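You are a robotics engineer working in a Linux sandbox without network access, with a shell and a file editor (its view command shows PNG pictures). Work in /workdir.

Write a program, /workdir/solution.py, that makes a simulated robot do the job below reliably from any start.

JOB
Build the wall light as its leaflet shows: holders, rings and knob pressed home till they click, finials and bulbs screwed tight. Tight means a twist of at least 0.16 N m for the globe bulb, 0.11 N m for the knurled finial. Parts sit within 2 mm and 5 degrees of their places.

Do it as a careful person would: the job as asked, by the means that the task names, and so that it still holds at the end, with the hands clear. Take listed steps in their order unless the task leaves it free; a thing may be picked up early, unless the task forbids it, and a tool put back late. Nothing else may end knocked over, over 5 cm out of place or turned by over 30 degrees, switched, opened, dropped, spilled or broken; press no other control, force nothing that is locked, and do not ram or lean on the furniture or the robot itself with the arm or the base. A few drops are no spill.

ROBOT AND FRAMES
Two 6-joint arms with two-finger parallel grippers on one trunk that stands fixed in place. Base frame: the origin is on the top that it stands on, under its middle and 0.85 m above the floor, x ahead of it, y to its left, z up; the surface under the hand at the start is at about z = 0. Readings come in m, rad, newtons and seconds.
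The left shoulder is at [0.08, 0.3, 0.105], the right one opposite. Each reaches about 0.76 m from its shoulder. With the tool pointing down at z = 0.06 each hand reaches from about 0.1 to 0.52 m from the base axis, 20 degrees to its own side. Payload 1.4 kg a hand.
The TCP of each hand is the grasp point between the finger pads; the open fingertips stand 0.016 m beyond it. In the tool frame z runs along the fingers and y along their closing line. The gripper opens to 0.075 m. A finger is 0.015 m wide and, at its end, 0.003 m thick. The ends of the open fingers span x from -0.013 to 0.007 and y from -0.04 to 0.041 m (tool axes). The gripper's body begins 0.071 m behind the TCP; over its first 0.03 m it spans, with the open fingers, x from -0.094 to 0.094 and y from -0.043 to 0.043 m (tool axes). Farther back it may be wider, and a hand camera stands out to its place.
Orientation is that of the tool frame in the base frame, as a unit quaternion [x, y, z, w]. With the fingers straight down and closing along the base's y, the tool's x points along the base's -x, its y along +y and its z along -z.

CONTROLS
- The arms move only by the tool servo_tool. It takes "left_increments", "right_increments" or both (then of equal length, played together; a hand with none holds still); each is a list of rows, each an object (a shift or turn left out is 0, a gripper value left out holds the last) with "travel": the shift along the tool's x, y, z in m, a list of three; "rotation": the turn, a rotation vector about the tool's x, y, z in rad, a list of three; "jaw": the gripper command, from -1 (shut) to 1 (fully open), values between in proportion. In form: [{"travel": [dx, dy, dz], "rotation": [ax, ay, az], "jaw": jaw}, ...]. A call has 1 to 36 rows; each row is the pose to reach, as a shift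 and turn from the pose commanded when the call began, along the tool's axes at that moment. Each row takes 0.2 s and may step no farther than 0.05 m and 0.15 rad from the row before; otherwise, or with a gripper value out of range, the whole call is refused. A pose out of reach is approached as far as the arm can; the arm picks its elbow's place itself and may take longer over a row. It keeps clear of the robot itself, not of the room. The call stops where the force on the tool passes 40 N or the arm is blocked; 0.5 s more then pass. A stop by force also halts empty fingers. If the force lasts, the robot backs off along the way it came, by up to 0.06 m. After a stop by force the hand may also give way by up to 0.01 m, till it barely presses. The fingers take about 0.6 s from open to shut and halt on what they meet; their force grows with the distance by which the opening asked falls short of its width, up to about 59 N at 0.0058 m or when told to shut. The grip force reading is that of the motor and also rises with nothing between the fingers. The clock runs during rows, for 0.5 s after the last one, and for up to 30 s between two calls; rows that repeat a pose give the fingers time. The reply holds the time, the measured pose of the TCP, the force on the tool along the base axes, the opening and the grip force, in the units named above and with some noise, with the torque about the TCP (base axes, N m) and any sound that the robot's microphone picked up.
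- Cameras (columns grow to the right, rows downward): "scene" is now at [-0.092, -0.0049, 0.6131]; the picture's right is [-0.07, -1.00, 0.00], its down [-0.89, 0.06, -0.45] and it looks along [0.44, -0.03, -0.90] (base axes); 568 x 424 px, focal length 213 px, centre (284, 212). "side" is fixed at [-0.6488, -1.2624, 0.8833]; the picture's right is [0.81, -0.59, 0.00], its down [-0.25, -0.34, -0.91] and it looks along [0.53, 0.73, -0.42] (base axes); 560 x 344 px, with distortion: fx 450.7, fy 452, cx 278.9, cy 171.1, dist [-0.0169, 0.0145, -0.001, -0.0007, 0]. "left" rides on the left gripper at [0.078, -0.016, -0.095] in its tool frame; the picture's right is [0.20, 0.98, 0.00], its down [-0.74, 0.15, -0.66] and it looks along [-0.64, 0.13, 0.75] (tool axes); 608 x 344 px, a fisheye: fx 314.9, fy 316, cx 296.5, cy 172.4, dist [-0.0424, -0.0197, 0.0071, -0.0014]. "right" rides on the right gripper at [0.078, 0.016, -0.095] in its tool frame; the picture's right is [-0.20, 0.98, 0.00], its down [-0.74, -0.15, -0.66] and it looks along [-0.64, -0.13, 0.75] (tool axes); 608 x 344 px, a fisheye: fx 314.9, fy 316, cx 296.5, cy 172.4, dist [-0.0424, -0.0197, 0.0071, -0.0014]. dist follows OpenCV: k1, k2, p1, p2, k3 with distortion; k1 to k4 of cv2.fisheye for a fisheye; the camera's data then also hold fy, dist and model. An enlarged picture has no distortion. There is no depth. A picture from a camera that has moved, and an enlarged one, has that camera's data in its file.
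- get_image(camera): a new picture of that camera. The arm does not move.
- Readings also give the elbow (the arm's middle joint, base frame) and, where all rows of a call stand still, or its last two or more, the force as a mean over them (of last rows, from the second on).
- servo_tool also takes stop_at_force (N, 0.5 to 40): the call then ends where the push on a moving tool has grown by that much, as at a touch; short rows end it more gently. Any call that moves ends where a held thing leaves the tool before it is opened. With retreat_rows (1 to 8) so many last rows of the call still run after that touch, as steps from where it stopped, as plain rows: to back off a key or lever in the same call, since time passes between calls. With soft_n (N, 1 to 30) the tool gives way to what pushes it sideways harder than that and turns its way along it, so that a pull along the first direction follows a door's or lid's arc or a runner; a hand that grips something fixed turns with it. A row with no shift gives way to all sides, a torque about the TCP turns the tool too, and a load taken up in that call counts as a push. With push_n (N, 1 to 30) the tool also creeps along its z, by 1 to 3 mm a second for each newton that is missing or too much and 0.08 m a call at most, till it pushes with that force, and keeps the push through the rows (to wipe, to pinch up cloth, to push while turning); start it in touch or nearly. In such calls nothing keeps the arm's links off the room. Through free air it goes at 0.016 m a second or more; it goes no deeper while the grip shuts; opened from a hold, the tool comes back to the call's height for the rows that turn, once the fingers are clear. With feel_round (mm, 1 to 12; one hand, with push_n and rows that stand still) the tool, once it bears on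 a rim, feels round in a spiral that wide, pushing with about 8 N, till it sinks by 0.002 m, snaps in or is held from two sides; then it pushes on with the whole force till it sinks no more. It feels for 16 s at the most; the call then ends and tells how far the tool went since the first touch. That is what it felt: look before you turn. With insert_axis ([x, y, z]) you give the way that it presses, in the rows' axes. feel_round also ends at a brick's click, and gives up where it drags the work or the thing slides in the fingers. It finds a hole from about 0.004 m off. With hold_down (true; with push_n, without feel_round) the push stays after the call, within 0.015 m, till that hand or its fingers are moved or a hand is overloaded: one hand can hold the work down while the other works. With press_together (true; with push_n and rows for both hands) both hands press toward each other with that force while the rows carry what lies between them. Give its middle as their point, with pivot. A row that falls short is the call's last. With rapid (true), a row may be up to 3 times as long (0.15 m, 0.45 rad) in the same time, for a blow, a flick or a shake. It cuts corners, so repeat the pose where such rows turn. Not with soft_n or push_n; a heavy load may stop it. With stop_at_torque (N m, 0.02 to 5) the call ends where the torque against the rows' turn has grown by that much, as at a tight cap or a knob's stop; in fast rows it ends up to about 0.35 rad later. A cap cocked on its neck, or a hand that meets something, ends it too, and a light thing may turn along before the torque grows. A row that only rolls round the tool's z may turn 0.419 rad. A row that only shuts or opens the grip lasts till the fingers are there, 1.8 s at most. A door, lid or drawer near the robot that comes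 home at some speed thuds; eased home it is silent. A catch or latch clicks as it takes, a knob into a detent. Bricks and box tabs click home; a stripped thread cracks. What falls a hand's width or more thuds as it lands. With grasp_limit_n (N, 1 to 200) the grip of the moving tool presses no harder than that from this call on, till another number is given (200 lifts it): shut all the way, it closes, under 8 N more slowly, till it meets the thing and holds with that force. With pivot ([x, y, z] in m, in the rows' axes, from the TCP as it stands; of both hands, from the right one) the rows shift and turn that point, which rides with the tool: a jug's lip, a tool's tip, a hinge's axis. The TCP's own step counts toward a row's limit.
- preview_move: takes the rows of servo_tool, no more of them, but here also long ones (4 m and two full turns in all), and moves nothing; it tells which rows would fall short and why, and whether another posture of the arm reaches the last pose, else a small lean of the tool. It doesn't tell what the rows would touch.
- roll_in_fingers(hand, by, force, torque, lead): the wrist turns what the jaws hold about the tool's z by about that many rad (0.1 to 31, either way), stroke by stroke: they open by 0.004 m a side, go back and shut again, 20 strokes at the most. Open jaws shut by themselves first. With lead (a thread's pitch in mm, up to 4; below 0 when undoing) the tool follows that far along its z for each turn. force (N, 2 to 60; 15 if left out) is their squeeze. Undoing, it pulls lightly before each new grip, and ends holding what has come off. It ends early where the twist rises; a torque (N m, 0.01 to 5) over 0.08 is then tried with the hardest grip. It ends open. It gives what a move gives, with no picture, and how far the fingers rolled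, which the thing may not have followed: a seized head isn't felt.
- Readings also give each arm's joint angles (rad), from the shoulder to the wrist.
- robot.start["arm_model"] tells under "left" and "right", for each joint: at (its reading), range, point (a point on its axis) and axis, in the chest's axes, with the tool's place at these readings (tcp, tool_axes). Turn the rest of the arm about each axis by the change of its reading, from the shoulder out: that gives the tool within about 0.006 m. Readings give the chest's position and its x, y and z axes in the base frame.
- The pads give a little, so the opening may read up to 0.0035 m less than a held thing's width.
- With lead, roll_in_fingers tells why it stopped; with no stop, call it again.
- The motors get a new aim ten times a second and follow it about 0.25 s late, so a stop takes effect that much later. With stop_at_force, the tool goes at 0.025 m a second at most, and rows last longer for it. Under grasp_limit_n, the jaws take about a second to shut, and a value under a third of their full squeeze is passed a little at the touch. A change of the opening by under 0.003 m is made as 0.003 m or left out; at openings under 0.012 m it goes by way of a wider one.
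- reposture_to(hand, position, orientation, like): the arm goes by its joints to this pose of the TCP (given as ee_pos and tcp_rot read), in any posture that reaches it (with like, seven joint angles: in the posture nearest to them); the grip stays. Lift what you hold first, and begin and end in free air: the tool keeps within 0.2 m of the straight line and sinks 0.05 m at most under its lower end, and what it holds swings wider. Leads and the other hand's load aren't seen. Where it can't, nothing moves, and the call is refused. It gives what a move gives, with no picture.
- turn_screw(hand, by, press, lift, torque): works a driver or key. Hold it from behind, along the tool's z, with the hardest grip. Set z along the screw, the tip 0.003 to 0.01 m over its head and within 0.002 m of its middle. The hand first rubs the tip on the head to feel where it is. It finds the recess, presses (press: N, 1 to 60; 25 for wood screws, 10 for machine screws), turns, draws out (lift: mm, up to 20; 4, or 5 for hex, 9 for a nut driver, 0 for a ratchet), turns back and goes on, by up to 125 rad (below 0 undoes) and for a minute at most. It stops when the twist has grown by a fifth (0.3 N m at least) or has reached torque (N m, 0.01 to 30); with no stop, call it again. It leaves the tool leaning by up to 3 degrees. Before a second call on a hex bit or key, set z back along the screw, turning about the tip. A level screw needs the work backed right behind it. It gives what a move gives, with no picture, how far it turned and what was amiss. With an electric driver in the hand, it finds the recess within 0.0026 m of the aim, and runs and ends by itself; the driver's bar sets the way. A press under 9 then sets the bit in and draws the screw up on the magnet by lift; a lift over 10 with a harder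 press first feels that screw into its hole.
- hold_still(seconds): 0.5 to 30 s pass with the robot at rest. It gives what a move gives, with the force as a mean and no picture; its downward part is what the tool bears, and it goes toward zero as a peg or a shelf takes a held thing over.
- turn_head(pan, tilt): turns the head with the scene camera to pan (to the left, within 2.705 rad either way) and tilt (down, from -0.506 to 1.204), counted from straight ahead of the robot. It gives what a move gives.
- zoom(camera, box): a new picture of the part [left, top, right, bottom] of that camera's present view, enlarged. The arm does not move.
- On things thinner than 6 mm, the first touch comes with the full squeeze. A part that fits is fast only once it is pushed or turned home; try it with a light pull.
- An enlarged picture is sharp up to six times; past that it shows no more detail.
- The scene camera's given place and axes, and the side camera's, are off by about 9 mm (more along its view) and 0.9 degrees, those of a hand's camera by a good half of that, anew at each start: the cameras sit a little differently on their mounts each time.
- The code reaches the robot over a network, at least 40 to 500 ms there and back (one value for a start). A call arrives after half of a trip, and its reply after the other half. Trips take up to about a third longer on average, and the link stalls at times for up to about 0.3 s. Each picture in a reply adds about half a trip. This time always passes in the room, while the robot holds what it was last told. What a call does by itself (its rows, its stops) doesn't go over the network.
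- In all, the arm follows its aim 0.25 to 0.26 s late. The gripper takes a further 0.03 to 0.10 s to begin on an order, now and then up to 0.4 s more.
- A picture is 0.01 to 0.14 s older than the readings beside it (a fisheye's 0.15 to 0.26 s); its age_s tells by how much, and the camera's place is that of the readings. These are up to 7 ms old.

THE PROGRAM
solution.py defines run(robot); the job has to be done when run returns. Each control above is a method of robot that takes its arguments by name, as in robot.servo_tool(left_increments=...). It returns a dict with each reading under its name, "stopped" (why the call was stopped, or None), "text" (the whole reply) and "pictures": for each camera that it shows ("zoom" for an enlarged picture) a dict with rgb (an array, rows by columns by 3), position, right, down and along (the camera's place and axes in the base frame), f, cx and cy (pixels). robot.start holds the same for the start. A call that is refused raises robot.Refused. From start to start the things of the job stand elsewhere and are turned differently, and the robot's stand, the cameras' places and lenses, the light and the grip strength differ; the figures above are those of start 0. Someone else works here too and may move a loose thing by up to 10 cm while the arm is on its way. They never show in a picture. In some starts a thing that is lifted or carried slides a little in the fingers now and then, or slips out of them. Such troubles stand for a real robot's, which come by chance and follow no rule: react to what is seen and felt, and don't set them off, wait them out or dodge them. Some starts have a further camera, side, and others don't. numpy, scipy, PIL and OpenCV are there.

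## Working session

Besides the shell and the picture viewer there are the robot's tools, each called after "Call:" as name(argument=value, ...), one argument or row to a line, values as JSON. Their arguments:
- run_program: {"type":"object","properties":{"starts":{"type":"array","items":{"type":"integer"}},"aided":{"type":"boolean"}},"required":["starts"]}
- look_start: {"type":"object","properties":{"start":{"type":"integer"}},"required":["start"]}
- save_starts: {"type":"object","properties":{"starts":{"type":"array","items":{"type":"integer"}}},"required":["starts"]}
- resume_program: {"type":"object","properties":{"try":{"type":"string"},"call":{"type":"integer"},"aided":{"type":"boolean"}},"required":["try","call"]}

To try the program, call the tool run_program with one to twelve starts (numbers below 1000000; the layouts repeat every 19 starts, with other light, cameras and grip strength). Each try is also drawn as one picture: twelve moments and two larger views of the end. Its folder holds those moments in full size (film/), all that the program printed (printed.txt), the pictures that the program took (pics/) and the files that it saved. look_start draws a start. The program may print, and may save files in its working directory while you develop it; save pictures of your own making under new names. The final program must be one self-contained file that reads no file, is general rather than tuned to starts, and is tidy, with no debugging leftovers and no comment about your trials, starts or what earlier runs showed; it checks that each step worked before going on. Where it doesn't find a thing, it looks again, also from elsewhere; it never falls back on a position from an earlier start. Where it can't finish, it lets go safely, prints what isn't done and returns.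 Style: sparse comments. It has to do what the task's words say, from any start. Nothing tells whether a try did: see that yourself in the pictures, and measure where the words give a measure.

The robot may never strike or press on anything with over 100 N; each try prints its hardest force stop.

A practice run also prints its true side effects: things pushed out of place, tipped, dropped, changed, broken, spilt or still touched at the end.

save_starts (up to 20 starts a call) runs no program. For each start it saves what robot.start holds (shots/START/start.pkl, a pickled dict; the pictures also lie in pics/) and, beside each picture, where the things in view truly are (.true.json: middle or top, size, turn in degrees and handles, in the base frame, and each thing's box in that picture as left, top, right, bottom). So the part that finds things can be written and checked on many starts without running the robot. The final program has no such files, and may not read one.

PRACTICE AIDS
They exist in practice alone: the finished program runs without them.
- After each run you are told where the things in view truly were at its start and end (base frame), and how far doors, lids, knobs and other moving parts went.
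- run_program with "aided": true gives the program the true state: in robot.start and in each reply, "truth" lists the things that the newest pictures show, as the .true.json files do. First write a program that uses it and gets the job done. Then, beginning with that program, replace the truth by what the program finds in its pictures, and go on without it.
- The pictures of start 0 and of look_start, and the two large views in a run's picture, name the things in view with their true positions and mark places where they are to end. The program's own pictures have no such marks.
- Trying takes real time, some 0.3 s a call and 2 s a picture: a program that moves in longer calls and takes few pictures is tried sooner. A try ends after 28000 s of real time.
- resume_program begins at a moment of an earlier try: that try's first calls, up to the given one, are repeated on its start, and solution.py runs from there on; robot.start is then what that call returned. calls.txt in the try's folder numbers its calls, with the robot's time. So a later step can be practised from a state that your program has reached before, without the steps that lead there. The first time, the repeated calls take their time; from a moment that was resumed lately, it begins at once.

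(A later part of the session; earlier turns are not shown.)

View /workdir/tmp/a.png

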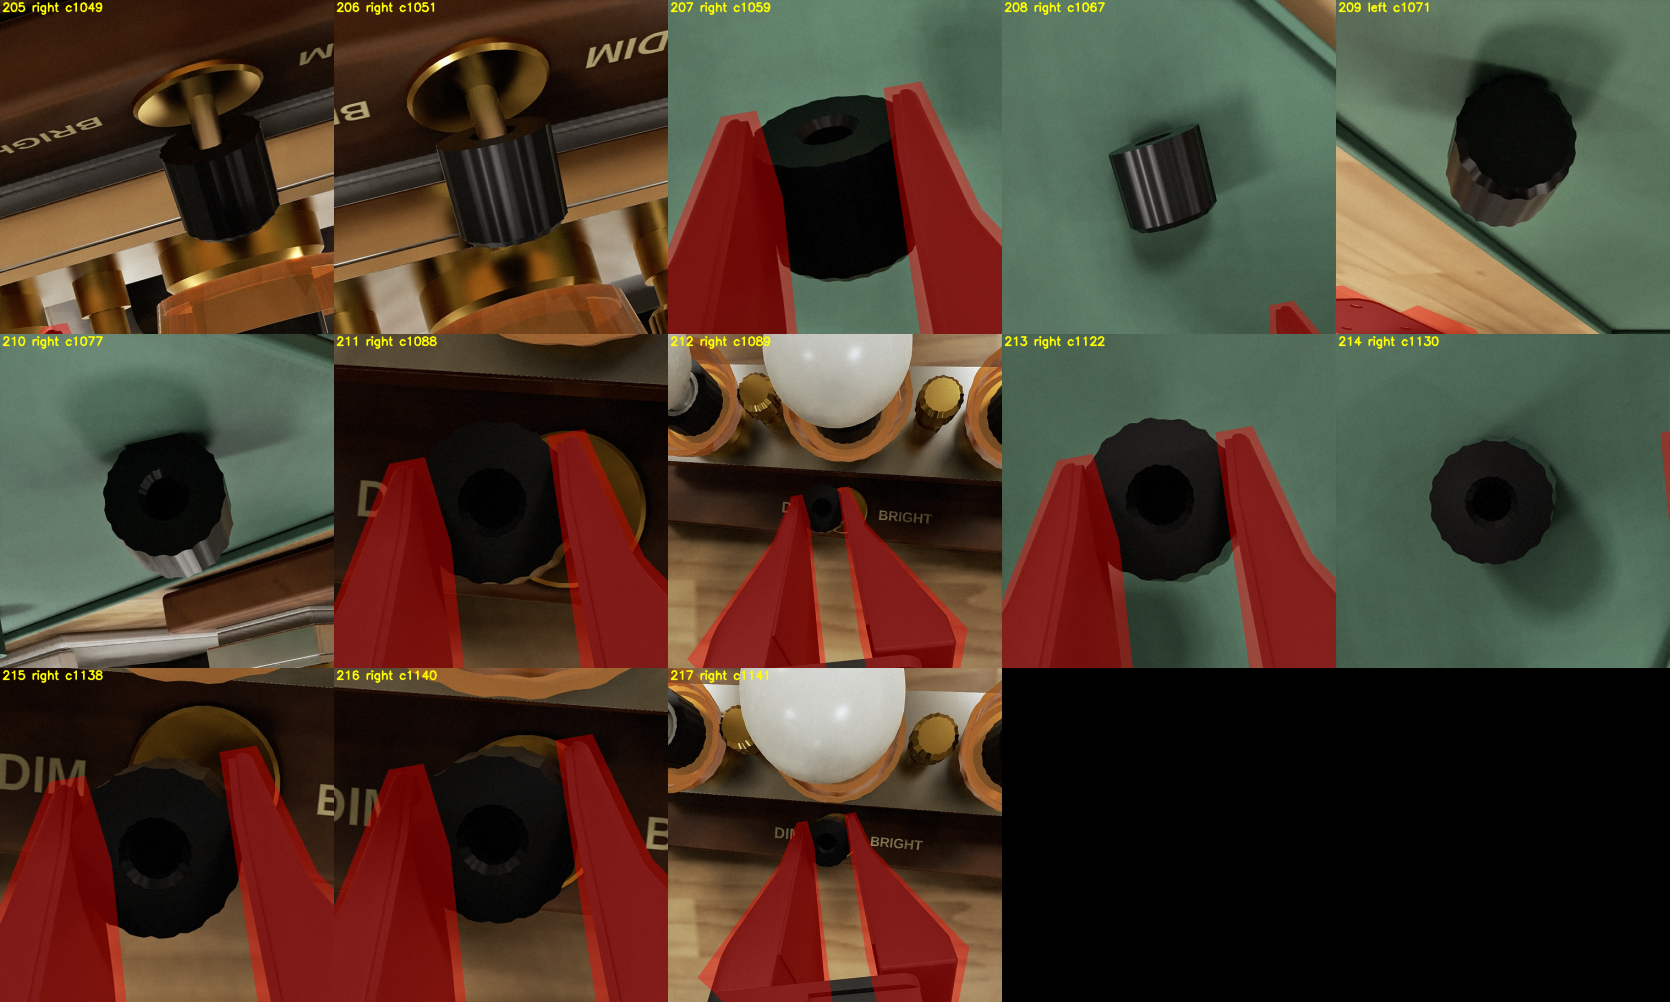

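```bash
cd /workdir; ls; wc -l src/*.py; cat src/a_geom.py src/b_vision.py
```

```text
ba.py
dev_base.py
dev_tail.py
dv.py
ex
exp.py
lg.py
log.txt
mk.py
mont.py
pics
pl.sh
runs
shots
show.py
solution.py
src
st.py
start0
sub.py
t_asm.py
t_asm2.py
t_b4.py
t_b5.py
t_bd.py
t_board.py
t_board2.py
t_board3.py
t_bulb.py
t_cal.py
t_cal2.py
t_cal3.py
t_cal4.py
t_cal5.py
t_ck.py
t_close.py
t_col.py
t_d2.py
t_dims.py
t_f.py
t_fall.py
t_fing.py
t_fing2.py
t_grip.py
t_guard.py
t_guard2.py
t_guard3.py
t_guard4.py
t_guard5.py
t_held.py
t_held2.py
t_hold.py
t_hold2.py
t_hold3.py
t_hold4.py
t_k2.py
t_k3.py
t_k4.py
t_kin.py
t_knob.py
t_l.py
t_lag.py
t_map.py
t_mouth.py
t_mouth2.py
t_mouth3.py
t_near.py
t_p38.py
t_parts.py
t_ph.py
t_pl.py
t_pl2.py
t_plan.py
t_prof.py
t_put.py
t_put2.py
t_reach.py
t_rect.py
t_self.py
t_sh.py
t_spot.py
t_spot2.py
t_tiles.py
t_tray.py
t_v.py
t_v2.py
t_wide.py
t_x.py
t_x2.py
t_z.py
tmp
vw.py
   195 src/a_geom.py
   373 src/b_vision.py
   311 src/c_parts.py
   237 src/d_arm.py
   142 src/e_space.py
   278 src/f_bench.py
   156 src/g_survey.py
   392 src/h_handler.py
   330 src/i_job.py
  2414 total
"""Builds the three-lamp wall light of the leaflet with a two-armed robot."""
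import collections
import contextlib
import copy
import functools
import itertools
import math
import cv2
import numpy as np
from scipy.spatial.transform import Rotation

EX, EY, EZ = np.eye(3)
RAD = math.pi / 180


# ---------------------------------------------------------------- geometry

def vec(*v):
    return np.array(v, float)


def norm(v):
    return math.sqrt(float(np.dot(v, v)))


def unit(v):
    return np.asarray(v, float) / (norm(v) + 1e-12)


def cross(a, b):
    return np.array([a[1] * b[2] - a[2] * b[1], a[2] * b[0] - a[0] * b[2], a[0] * b[1] - a[1] * b[0]])


def rot(v):
    return cv2.Rodrigues(np.asarray(v, float))[0]


def rotvec(R):
    return Rotation.from_matrix(R[:3, :3]).as_rotvec()


def pose(R=None, p=None):
    T = np.eye(4)
    if R is not None:
        T[:3, :3] = R
    if p is not None:
        T[:3, 3] = p
    return T


def shift(x=0.0, y=0.0, z=0.0):
    return pose(p=(x, y, z))


def spin(angle):
    return pose(rot(EZ * angle))


def inv(T):
    return pose(T[:3, :3].T, -T[:3, :3].T @ T[:3, 3])


def apply(T, points):
    return np.asarray(points) @ T[:3, :3].T + T[:3, 3]


def twist(v):
    return pose(rot(v[3:]), v[:3])


def untwist(T):
    return np.r_[T[:3, 3], rotvec(T)]


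def rot_of(A, B):
    """The turn from A to B, in A's axes."""
    return cv2.Rodrigues(A[:3, :3].T @ B[:3, :3])[0].ravel()


def adjoint(T):
    """Takes a twist in the frame T to the frame that T is given in."""
    R = T[:3, :3]
    return np.block([[R, np.cross(T[:3, 3], R.T).T], [np.zeros((3, 3)), R]])


def between(a, b):
    """The shortest rotation that takes direction a to direction b."""
    axis = cross(a, b)
    return rot(unit(axis) * math.atan2(norm(axis), np.dot(a, b)))


def angle_of(a, b):
    return math.atan2(norm(cross(a, b)), np.dot(a, b))


def wrap(angle, period=2 * math.pi):
    return (angle + period / 2) % period - period / 2


def heading(angle):
    return vec(math.cos(angle), math.sin(angle), 0)


def along_axis(axis, p):
    """A frame at p whose z is the given axis."""
    axis = unit(axis)
    x = unit(cross(EY if abs(axis[1]) < 0.9 else EX, axis))
    return pose(np.c_[x, cross(axis, x), axis], p)


def blend(A, B, s):
    return pose(A[:3, :3] @ rot(s * rotvec(A[:3, :3].T @ B[:3, :3])), A[:3, 3] + s * (B[:3, 3] - A[:3, 3]))


# -------------------------------------------------------------- kinematics

class Chain:
    """One arm: waist, three pitch joints, a sideways wrist joint and the roll."""
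    UPPER, FORE, FORE_RISE, WRIST, TOOL, CRANK, OFFSET = 0.264, 0.245, 0.06, 0.074, 0.1663, 0.044, 0.02

    def __init__(self, model, chest):
        used = [0, 1, 3, 4, 5, 6]
        self.base = vec(*model['point'][0][:2], model['point'][1][2]) + chest
        self.side = -model['axis'][0][2]
        self.low, self.high = np.array(model['range'])[used].T
        self.used = used

    def frames(self, q):
        """Shoulder, elbow, the two wrist points and the tool's pose."""
        out, lateral = heading(-self.side * q[0]), heading(math.pi / 2 - self.side * q[0])
        link = lambda a: out * math.sin(a) + EZ * math.cos(a)
        shoulder = self.base + out * self.OFFSET
        elbow = shoulder + self.UPPER * link(q[1])
        wrist = elbow + self.FORE * link(q[1] + q[2]) + self.FORE_RISE * link(q[1] + q[2] - math.pi / 2)
        pitch = q[1] + q[2] + q[3]
        centre = wrist + self.WRIST * link(pitch)
        swing, roll = self.side * (q[4] - math.pi / 2), -self.side * q[5]
        z = link(pitch) * math.cos(swing) + lateral * math.sin(swing)
        x0 = link(pitch + math.pi / 2)
        x = x0 * math.cos(roll) + cross(z, x0) * math.sin(roll)
        return shoulder, elbow, wrist, centre, pose(np.c_[x, cross(z, x), z], centre + self.TOOL * z + self.CRANK * x)

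    def fk(self, q):
        return self.frames(q)[4]

    def ik(self, T):
        x, z = T[:3, 0], T[:3, 2]
        w = T[:3, 3] - self.TOOL * z - self.CRANK * x - self.base
        azimuth = math.atan2(w[1], w[0])
        out, lateral = heading(azimuth), heading(azimuth + math.pi / 2)
        swing = math.asin(max(-1, min(1, z @ lateral)))
        pitch = math.atan2(z @ out, z[2]) % (2 * math.pi)
        r = math.hypot(w[0], w[1]) - self.OFFSET - self.WRIST * math.sin(pitch)
        h = w[2] - self.WRIST * math.cos(pitch)
        fore, reach = math.hypot(self.FORE, self.FORE_RISE), math.hypot(r, h)
        c = (reach ** 2 - self.UPPER ** 2 - fore ** 2) / (2 * self.UPPER * fore)
        if abs(c) > 1:
            return None
        bend = math.acos(c)
        q1 = math.atan2(r, h) - math.atan2(fore * math.sin(bend), self.UPPER + fore * c)
        q2 = bend + math.atan2(self.FORE_RISE, self.FORE)
        x0 = out * math.cos(pitch) - EZ * math.sin(pitch)
        roll = math.atan2(x @ cross(z, x0), x @ x0)
        return vec(-self.side * azimuth, q1, q2, pitch - q1 - q2, self.side * swing + math.pi / 2, -self.side * roll)

    def axes(self, q):
        """A point on each joint's axis, the axes, and the tool's pose."""
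        shoulder, elbow, wrist, centre, T = self.frames(q)
        lateral = heading(math.pi / 2 - self.side * q[0])
        axes = [-self.side * EZ, lateral, lateral, lateral, self.side * cross(centre - wrist, lateral) / self.WRIST,
                -self.side * T[:3, 2]]
        return np.array([self.base, shoulder, elbow, wrist, centre, centre]), np.array(axes), T

    def jacobian(self, q):
        """Shift of the TCP and turn of the tool, in the base's axes, for each joint."""
        points, axes, T = self.axes(q)
        return np.c_[np.cross(axes, T[:3, 3] - points), axes].T

    def weight(self, q):
        """Roughly the torque of gravity on each joint."""
        a, b, pitch = q[1], q[1] + q[2], q[1] + q[2] + q[3]
        swing, roll, up, out = self.side * (q[4] - math.pi / 2), -self.side * q[5], math.cos(pitch), math.sin(pitch)
        upper, fore, wrist = self.UPPER * math.sin(a), self.FORE * math.sin(b) - self.FORE_RISE * math.cos(b), self.WRIST * out
        hand = 0.8 * (self.TOOL - 0.11)
        fourth = hand * out * math.cos(swing) + 1.175 * wrist
        third = fourth + 2.05 * fore
        return 9.8 * vec(0, third + 3.15 * upper, third, fourth, self.side * hand * up * math.sin(swing), 0)

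    def margin(self, q):
        return -1.0 if q is None else min((q - self.low).min(), (self.high - q).min())


def tool_pose(p, yaw, lean=0.0):
    """Fingers down, the camera looking along yaw; lean tips the fingers that way."""
    return pose(rot(EZ * yaw) @ rot(EY * (math.pi - lean)), p)


# ------------------------------------------------------------------ vision

GREY, BLUE, GREEN, RED = vec(.33, .34, .33), vec(0, 0, 1), vec(0, 1, 0), vec(1, 0, 0)
WARM, ORANGE, ANY = vec(.6, .4, -1), vec(1, -.4, -.6), vec(0, 0, 0)
WOOD = vec(205, 166, 108)
AROUND = np.array([unit(v) for v in itertools.product((-1, 0, 1), repeat=3) if any(v)])


def camera_pose(picture):
    u, _, v = np.linalg.svd(np.c_[picture['right'], picture['down'], picture['along']])
    return pose(u @ v, picture['position'])


class View:
    """A pinhole picture; T is the best guess of the camera's pose."""

    def __init__(self, picture):
        self.rgb = picture['rgb']
        self.f, self.centre = picture['f'], vec(picture['cx'] - 0.5, picture['cy'] - 0.5)
        self.T = self.told = camera_pose(picture)
        self.size = vec(self.rgb.shape[1], self.rgb.shape[0])
        self.blocked = np.zeros(self.rgb.shape[:2], np.uint8)
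        self.layers, self.cov, self.wood = {}, np.zeros((6, 6)), WOOD

    def reduced(self, k):
        small = copy.copy(self)
        small.size, small.f, small.centre, small.layers = self.size // k, self.f / k, (self.centre + 0.5) / k - 0.5, {}
        w, h = small.size.astype(int)
        small.rgb = cv2.resize(self.rgb[:h * k, :w * k], (w, h), interpolation=cv2.INTER_AREA)
        small.blocked = self.blocked[k // 2::k, k // 2::k][:h, :w].copy()
        return small

    def wood_colour(self):
        """The colour of the bench top as this camera shows it."""
        uv = self.project([(x, y, 0) for x in np.arange(0.02, 0.44, 0.008) for y in np.arange(-0.5, 0.7, 0.008)])
        colours = sample(self.rgb, uv[self.usable(uv)][None])[0].astype(float)
        t = np.log(colours + 8)
        colours = colours[(t[:, 1] - t[:, 2] > 0.25) & (t[:, 0] - t[:, 1] > 0.06) & (t[:, 1] > 4.5)]
        return np.median(colours[colours[:, 1] >= np.median(colours[:, 1])], 0) if len(colours) > 100 else None

    def tint(self, name):
        """Which pixels have this colour, judged against the wood."""
        if name not in self.layers:
            rgb = cv2.GaussianBlur(self.rgb.astype(np.float32), (0, 0), 0.9) * (WOOD / self.wood).astype(np.float32)
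            t = np.log(rgb + 8) - np.log(WOOD + 8).astype(np.float32)
            red, yellow, light = t[..., 0] - t[..., 1], t[..., 1] - t[..., 2], t[..., 1]
            shade = np.minimum(light, 0)
            redder, yellower = red + 0.3 * shade, yellow + 0.4 * shade
            green = (red < -0.29) & (yellow > -0.37) & (yellow < 0.1) & (light > -1.3)
            brass = ((yellower > 0.17) & (redder < 0.16 + 0.3 * yellower)) | ((yellow > 0.12) & (red < -0.08)) | (yellow > 0.5)
            self.layers.update(
                green=green, white=(yellow < -0.18) & (red > -0.29) & (light > -0.4),
                black=((light < -1.05) & (red < 0.16)) | ((light < -0.3) & (yellow < -0.27) & (red > -0.29)),
                shiny=brass | (cv2.GaussianBlur(self.rgb[..., 1], (3, 3), 0) > 243),
                amber=(redder > 0.07) & (yellower > 0.03) & (light > -0.9),
                wood=(abs(redder + 0.02) < 0.11) & (yellower < 0.17) & (yellower > -0.2) & (light > -0.9))
        return self.layers[name]

    def doubt(self, T, spread):
        """The twists by which a thing at T may seem off: its own spread and the camera's."""
        A = adjoint(inv(T))
        return np.linalg.cholesky(A @ self.cov @ A.T + spread @ spread.T + 1e-12 * np.eye(6))

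    def tone(self, blur=0.8):
        if blur not in self.layers:
            self.layers[blur] = cv2.GaussianBlur(np.log(self.rgb.astype(np.float32) + 25), (0, 0), blur)
        return self.layers[blur]

    def response(self, cue, slack):
        """For 16 directions: is there an edge of this cue within slack pixels? At half size."""
        key = tuple(cue), slack
        if key not in self.layers:
            gx, gy = (cv2.Sobel(self.tone(), cv2.CV_32F, *d, scale=0.25) for d in ((1, 0), (0, 1)))
            if cue.any():
                gx, gy = gx @ cue.astype(np.float32), gy @ cue.astype(np.float32)
            else:
                k = (gx * gx + gy * gy).argmax(2)[..., None]
                gx, gy = np.take_along_axis(gx, k, 2)[..., 0], np.take_along_axis(gy, k, 2)[..., 0]
            size, way = cv2.cartToPolar(gx, gy)
            size = np.clip((size - 0.04) / 0.16, 0, 1) * (self.blocked == 0)
            disc = cv2.getStructuringElement(cv2.MORPH_ELLIPSE, (2 * slack + 1,) * 2)
            maps = []
            for k in range(16):
                agree = np.cos(way - np.float32(k * math.pi / 8))
                m = (255 * size * np.clip(((agree if cue.any() else abs(agree)) - 0.85) / 0.1, 0, 1)).astype(np.uint8)
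                maps.append(cv2.blur(cv2.dilate(m, disc), (slack | 1,) * 2)[::2, ::2])
            self.layers[key] = np.array(maps)
        return self.layers[key]

    def pixels(self, points):
        points = np.asarray(points)
        return self.f * points[..., :2] / np.maximum(points[..., 2:], 1e-4) + self.centre

    def project(self, points):
        return self.pixels(apply(inv(self.T), points))

    def rays(self, uv):
        xy = (np.asarray(uv, float) - self.centre) / self.f
        return np.concatenate([xy, np.ones(xy.shape[:-1] + (1,))], -1)

    def on_level(self, uv, z):
        d = self.rays(uv) @ self.T[:3, :3].T
        return self.T[:3, 3] + d * ((z - self.T[2, 3]) / d[..., 2:])

    def block(self, points, radius=0.0):
        """Masks the hull of balls round these points."""
        p = (apply(inv(self.T), points)[:, None] + radius * AROUND).reshape(-1, 3)
        p = p[p[:, 2] > 0.01]
        if len(p):
            cv2.fillConvexPoly(self.blocked, cv2.convexHull(self.pixels(p).clip(-9000, 9000).astype(np.int32)), 1)

    def without(self, shape, T):
        """A copy in which the edges of a known shape are masked."""
        other = copy.copy(self)
        other.blocked, other.layers = self.blocked.copy(), {}
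        trace, px = Trace(self, shape, inv(self.T) @ T), self.f / norm(T[:3, 3] - self.T[:3, 3])
        for uv, along in zip(trace.uv, trace.normal[:, ::-1] * (1, -1) * 0.0016 * px):
            cv2.line(other.blocked, *(tuple((uv + s * along).round().astype(int)) for s in (-1, 1)), 1, round(0.002 * px))
        return other

    def usable(self, uv, border=3):
        ok = ((uv >= border) & (uv < self.size - 1 - border)).all(-1)
        ij = np.where(ok[..., None], uv, 0).astype(int)
        return ok & (self.blocked[ij[..., 1], ij[..., 0]] == 0)


def sample(image, uv):
    uv = np.asarray(uv, np.float32)
    return cv2.remap(image, uv[..., 0], uv[..., 1], cv2.INTER_LINEAR, borderMode=cv2.BORDER_REPLICATE)


class Shape:
    """Edges to look for and the solids that may hide them. An edge's cue is the colour mix that rises inwards."""

    def __init__(self):
        self.fixed, self.turned, self.solids = [], [], []

    def edge(self, points, tangents, inward, cue, front=0.0, back=0.0):
        """It is seen where the normal front faces the eye or the normal back does, but not both."""
        self.fixed.append((points, *(np.broadcast_to(v, points.shape) for v in (tangents, inward, cue, front, back))))
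        return self

    def line(self, a, b, inward, cue, step=0.002, front=0.0, back=0.0):
        a, b = vec(*a), vec(*b)
        n = max(2, int(norm(b - a) / step))
        return self.edge(a + np.outer((np.arange(n) + 0.5) / n, b - a), unit(b - a), inward, cue, front, back)

    def oblong(self, half_x, half_y, z, cue, y=0.0, trim=0.002, between=None):
        """With between, it is a silhouette: the crease of two faces whose normals rise by these angles."""
        for out, along, a, b, step in ((EY, EX, half_y, half_x, 0.003), (EX, EY, half_x, half_y, 0.0015)):
            for s in (-1, 1):
                middle, half = vec(0, y, z) + s * a * out, (b - trim) * along
                faces = [s * out * math.cos(e) + EZ * math.sin(e) for e in between or ()]
                self.line(middle - half, middle + half, -unit(sum(faces)) if faces else -s * out, cue, step, *faces)
        return self

    def circle(self, r, z, cue, at=(0, 0), n=48, side=0, face=0, faces=None):
        """With side it counts only on the near (1) or far half, with face only when seen from above (1) or below."""
        a = np.linspace(0, 2 * math.pi, n, endpoint=False)
        out = np.c_[np.cos(a), np.sin(a), 0 * a]
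        normals = [nr * out + nz * EZ for nr, nz in faces or [(side, face)]]
        return self.edge(vec(*at, z) + r * out, np.c_[-out[:, 1], out[:, 0], 0 * a], -sum(normals) if faces else -out,
                         cue, *normals)

    def outline(self, profile, cue, at=(0, 0), step=0.0014):
        """The silhouette of a round body with the given (radius, height) profile, from the bottom up."""
        profile = np.array(profile, float)
        normals = [unit((dz, -dr)) for dr, dz in np.diff(profile, axis=0)]
        for (r, z), a, b in zip(profile[1:-1], normals, normals[1:]):
            if a[0] * b[1] - a[1] * b[0] > 0:
                self.circle(r, z, cue, at, max(12, int(2 * math.pi * r / step)), faces=(a, b))
        self.turned.append((profile, cue, vec(*at, 0), step))
        return self

    def block(self, low, high, holes=()):
        self.solids.append(('block', vec(*low), vec(*high), holes))
        return self

    def tube(self, inner, outer, low, high, at=(0, 0)):
        self.solids.append(('tube', vec(*at), inner, outer, low, high))
        return self

    def ball(self, r, z, at=(0, 0)):
        self.solids.append(('ball', vec(*at, z), r))
        return self

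    def add(self, other, x=0.0, y=0.0, z=0.0, edges=True):
        d = vec(x, y, z)
        if edges:
            self.fixed += [(g[0] + d,) + g[1:] for g in other.fixed]
            self.turned += [(profile + (0, z), c, at + (x, y, 0), step) for profile, c, at, step in other.turned]
        for s in other.solids:
            self.solids.append((s[0], s[1] + d, s[2] + d, ()) if s[0] == 'block' else (s[0], s[1] + d, s[2])
                               if s[0] == 'ball' else (s[0], s[1] + d[:2], s[2], s[3], s[4] + z, s[5] + z))
        return self

    def hides(self, points, eye):
        rays = eye - points
        length = np.linalg.norm(rays, axis=1)
        rays = rays / length[:, None] + 1e-9
        hidden = np.zeros(len(points), bool)
        slack = 0.0003

        def slab(low, high, axis):
            a, b = (low + slack - points[:, axis]) / rays[:, axis], (high - slack - points[:, axis]) / rays[:, axis]
            return np.minimum(a, b), np.maximum(a, b)

        def within(centre, r):
            o, d = points[:, :len(centre)] - centre, rays[:, :len(centre)]
            a, b = (d * d).sum(1), (o * d).sum(1)
            disc = b * b - a * ((o * o).sum(1) - r * r)
            root = np.sqrt(np.maximum(disc, 0))
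            return np.where(disc > 0, (-b - root) / a, 9), np.where(disc > 0, (-b + root) / a, -9)

        for s in self.solids:
            if s[0] == 'block':
                spans = [slab(s[1][k], s[2][k], k) for k in range(3)]
            elif s[0] == 'ball':
                spans = [within(s[1], s[2] - slack)]
            else:
                spans = [slab(s[4], s[5], 2), within(s[1], s[3] - slack)]
            first = np.max([a for a, _ in spans] + [0 * length], 0)
            last = np.min([b for _, b in spans] + [length], 0)
            hit = last > first
            for at, r in s[3] if s[0] == 'block' else [s[1:3]] if s[0] == 'tube' and s[2] > 0 else ():
                a, b = within(at, r + slack)
                hit &= (first < a) | (last > b)
            hidden |= hit
        return hidden

    def edges(self, eye):
        """Points, tangents, inward directions and cues of the edges seen from eye."""
        groups = list(self.fixed)
        for profile, cue, at, step in self.turned:
            e = eye - at
            far, bearing = math.hypot(e[0], e[1]) + 1e-9, math.atan2(e[1], e[0])
            for (r0, z0), (r1, z1) in zip(profile[:-1], profile[1:]):
                span = math.hypot(r1 - r0, z1 - z0)
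                nr, nz = (z1 - z0) / span, (r0 - r1) / span
                c = (nr * r0 - nz * (e[2] - z0)) / (nr * far + 1e-12)
                if abs(c) >= 0.995:
                    continue
                n = max(1, round(span / step))
                s = (np.arange(n)[:, None] + 0.5) / n
                for a in (bearing + math.acos(c), bearing - math.acos(c)):
                    out = heading(a)
                    groups.append((at + out * (r0 + s * (r1 - r0)) + EZ * (z0 + s * (z1 - z0)),
                                   np.tile(unit(out * (r1 - r0) + EZ * (z1 - z0)), (n, 1)),
                                   np.tile(-out * nr - EZ * nz, (n, 1)), np.tile(cue, (n, 1)), *np.zeros((2, n, 3))))
        points, tangents, inward, cues, front, back = (np.concatenate(g) for g in zip(*groups))
        seen = np.flatnonzero((((eye - points) * front).sum(1) >= 0) != (((eye - points) * back).sum(1) > 0))
        seen = seen[~self.hides(points[seen], eye)]
        return points[seen], tangents[seen], inward[seen], cues[seen]


class Trace:
    """The visible edges of a shape in a picture; C is the shape's pose in the camera's frame."""

    def __init__(self, view, shape, C, cover=None, clip=True):
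        eye = inv(C)[:3, 3]
        points, tangents, inward, cues = shape.edges(eye)
        inside = apply(C, points)
        uv = view.pixels(inside)
        keep = inside[:, 2] > 0.02
        if clip:
            keep &= view.usable(uv)
        for other, D in cover or ():
            keep &= ~other.hides(apply(inv(D), inside), inv(D)[:3, 3])
        t = view.pixels(apply(C, points + 1e-4 * tangents)) - uv
        normal = np.c_[-t[:, 1], t[:, 0]] / (np.linalg.norm(t, axis=1)[:, None] + 1e-12)
        normal *= np.where(((view.pixels(apply(C, points + 1e-4 * inward)) - uv) * normal).sum(1) < 0, -1, 1)[:, None]
        self.view, self.total = view, len(points)
        self.points, self.uv, self.normal, self.cues = points[keep], uv[keep], normal[keep], cues[keep]

    def search(self, reach):
        """Offsets along the normals to the likeliest edges, and their contrast."""
        steps = np.arange(-math.ceil(reach) - 2, math.ceil(reach) + 3, 1.0)
        along = np.c_[self.normal[:, 1], -self.normal[:, 0]]
        grid = self.uv[:, None] + steps[None, :, None] * self.normal[:, None]
        tone = self.view.tone()
        rows = sum(sample(tone, grid + k * along[:, None]) for k in (-1.2, 0, 1.2)) / 3
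        rise = rows[:, 2:] - rows[:, :-2]
        free = ~self.cues.any(1)
        g = np.where(free[:, None], 0.6 * np.linalg.norm(rise, axis=2), np.einsum('nsc,nc->ns', rise, self.cues))
        g = g * self.view.usable(grid[:, 1:-1], 0)
        peak = (g[:, 1:-1] >= g[:, :-2]) & (g[:, 1:-1] > g[:, 2:])
        score = np.sqrt(np.clip(g[:, 1:-1], 0, 0.4)) * peak * np.exp(-0.5 * (steps[2:-2] / reach) ** 2)
        k, i = score.argmax(1), np.arange(len(g))
        a, b, c = g[i, k], g[i, k + 1], g[i, k + 2]
        offset = steps[k + 2] + np.clip(0.5 * (a - c) / np.minimum(a - 2 * b + c, -1e-6), -1, 1)
        return offset, np.where(score[i, k] > 0, b, 0)

    def slopes(self, C):
        """How the edges move along their normals as the shape shifts and turns in its own frame."""
        p = apply(C, self.points)
        n = self.view.f / p[:, 2:] * np.c_[self.normal, -(self.normal * p[:, :2]).sum(1) / p[:, 2]] @ C[:3, :3]
        return np.c_[n, np.cross(self.points, n)]


def seek(view, shape, C, spread, cover=None, tries=3000, best=4):
    """The likeliest poses near C; spread's columns are the twists by which C may be off."""
    trace = Trace(view, shape, C, cover, clip=False)
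    if len(trace.points) < 8:
        return []
    rng = np.random.default_rng(len(trace.points))
    pick = rng.permutation(len(trace.points))[:260]
    points, cues = trace.points[pick].astype(np.float32), trace.cues[pick]
    ways = np.round(np.arctan2(trace.normal[pick, 1], trace.normal[pick, 0]) / (math.pi / 8)).astype(int) % 16
    kinds, kind = np.unique(cues, axis=0, return_inverse=True)
    moves = np.sqrt(np.median(((trace.slopes(C) @ spread) ** 2).sum(1)))

    def score(twists, slack):
        R = (C[:3, :3] @ Rotation.from_rotvec(twists[:, 3:]).as_matrix()).astype(np.float32)
        uv = view.pixels(points @ R.transpose(0, 2, 1) + apply(C, twists[:, :3]).astype(np.float32)[:, None])
        seen = view.usable(uv)
        ij = (np.where(seen[..., None], uv + 1, 0) / 2).astype(int)
        maps = np.array([view.response(c, slack) for c in kinds])
        hits = maps[kind.ravel(), ways, ij[..., 1], ij[..., 0]] / 255
        return np.where(seen, hits, 0.25).mean(1)

    z = rng.normal(size=(tries, spread.shape[1]))
    z[0] = 0
    scale = 1.0
    for count in (40, 20, 10, best):
        slack = min((2, 4, 8), key=lambda s: abs(s - 0.3 * moves * scale))
        value = score(z @ spread.T, slack) - 0.003 * (z * z).sum(1)
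        kept = []
        for i in np.argsort(-value)[:600]:
            if not kept or ((z[kept] - z[i]) ** 2).sum(1).min() > 0.1:
                kept.append(i)
                if len(kept) == count:
                    break
        leaders = z[kept]
        scale *= 0.42
        z = np.r_[leaders, np.repeat(leaders, tries // (2 * len(kept)), 0)]
        z[len(kept):] += scale * rng.normal(size=z[len(kept):].shape)
    return [C @ twist(spread @ v) for v in leaders]


class Fit:
    """A shape's pose C in the camera's frame, drawn to the picture's edges but held near a guess."""

    def __init__(self, view, shape, C, guess, spread, cover=None, reaches=(7, 5, 3, 2, 2)):
        self.view, self.C, self.quality, self.count, self.info = view, C, 0.0, 0, np.zeros((6, 6))
        stiffness = np.linalg.inv(spread @ spread.T + 1e-13 * np.eye(6))
        grain = max(1.0, 0.00025 * view.f / norm(C[:3, 3]))
        for reach in np.multiply(reaches, grain):
            trace = Trace(view, shape, self.C, cover)
            if len(trace.points) < 12:
                self.quality = 0.0
                return
            offset, contrast = trace.search(reach)
            J, away, step = trace.slopes(self.C), untwist(inv(guess) @ self.C), np.zeros(6)
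            sure = np.clip((contrast - 0.03) / 0.1, 0, 1) * 2 / reach
            for _ in range(4):
                weight = sure / (1 + ((offset - J @ step) / (0.3 * reach)) ** 2) ** 2
                self.info = J.T @ (J * weight[:, None])
                step = np.linalg.solve(self.info + stiffness, J.T @ (weight * offset) - stiffness @ away)
            self.C = self.C @ twist(step)
            good = (abs(offset - J @ step) < 1.2 * grain) & (contrast > 0.05)
            self.quality, self.count = good.sum() / max(len(good), 0.35 * trace.total), int(good.sum())
        self.T = view.T @ self.C


def find(view, shape, T, spread, cover=None, tries=3000, best=4):
    """The best fit of a shape thought to be at T, or None."""
    C, spread = inv(view.T) @ T, view.doubt(T, spread)
    starts = seek(view, shape, C, spread, cover, tries, best) if tries else []
    fits = [Fit(view, shape, D, C, spread, cover) for D in starts + [C]]
    fit = max(fits, key=lambda f: f.quality)
    return fit if fit.quality > 0 else None
```

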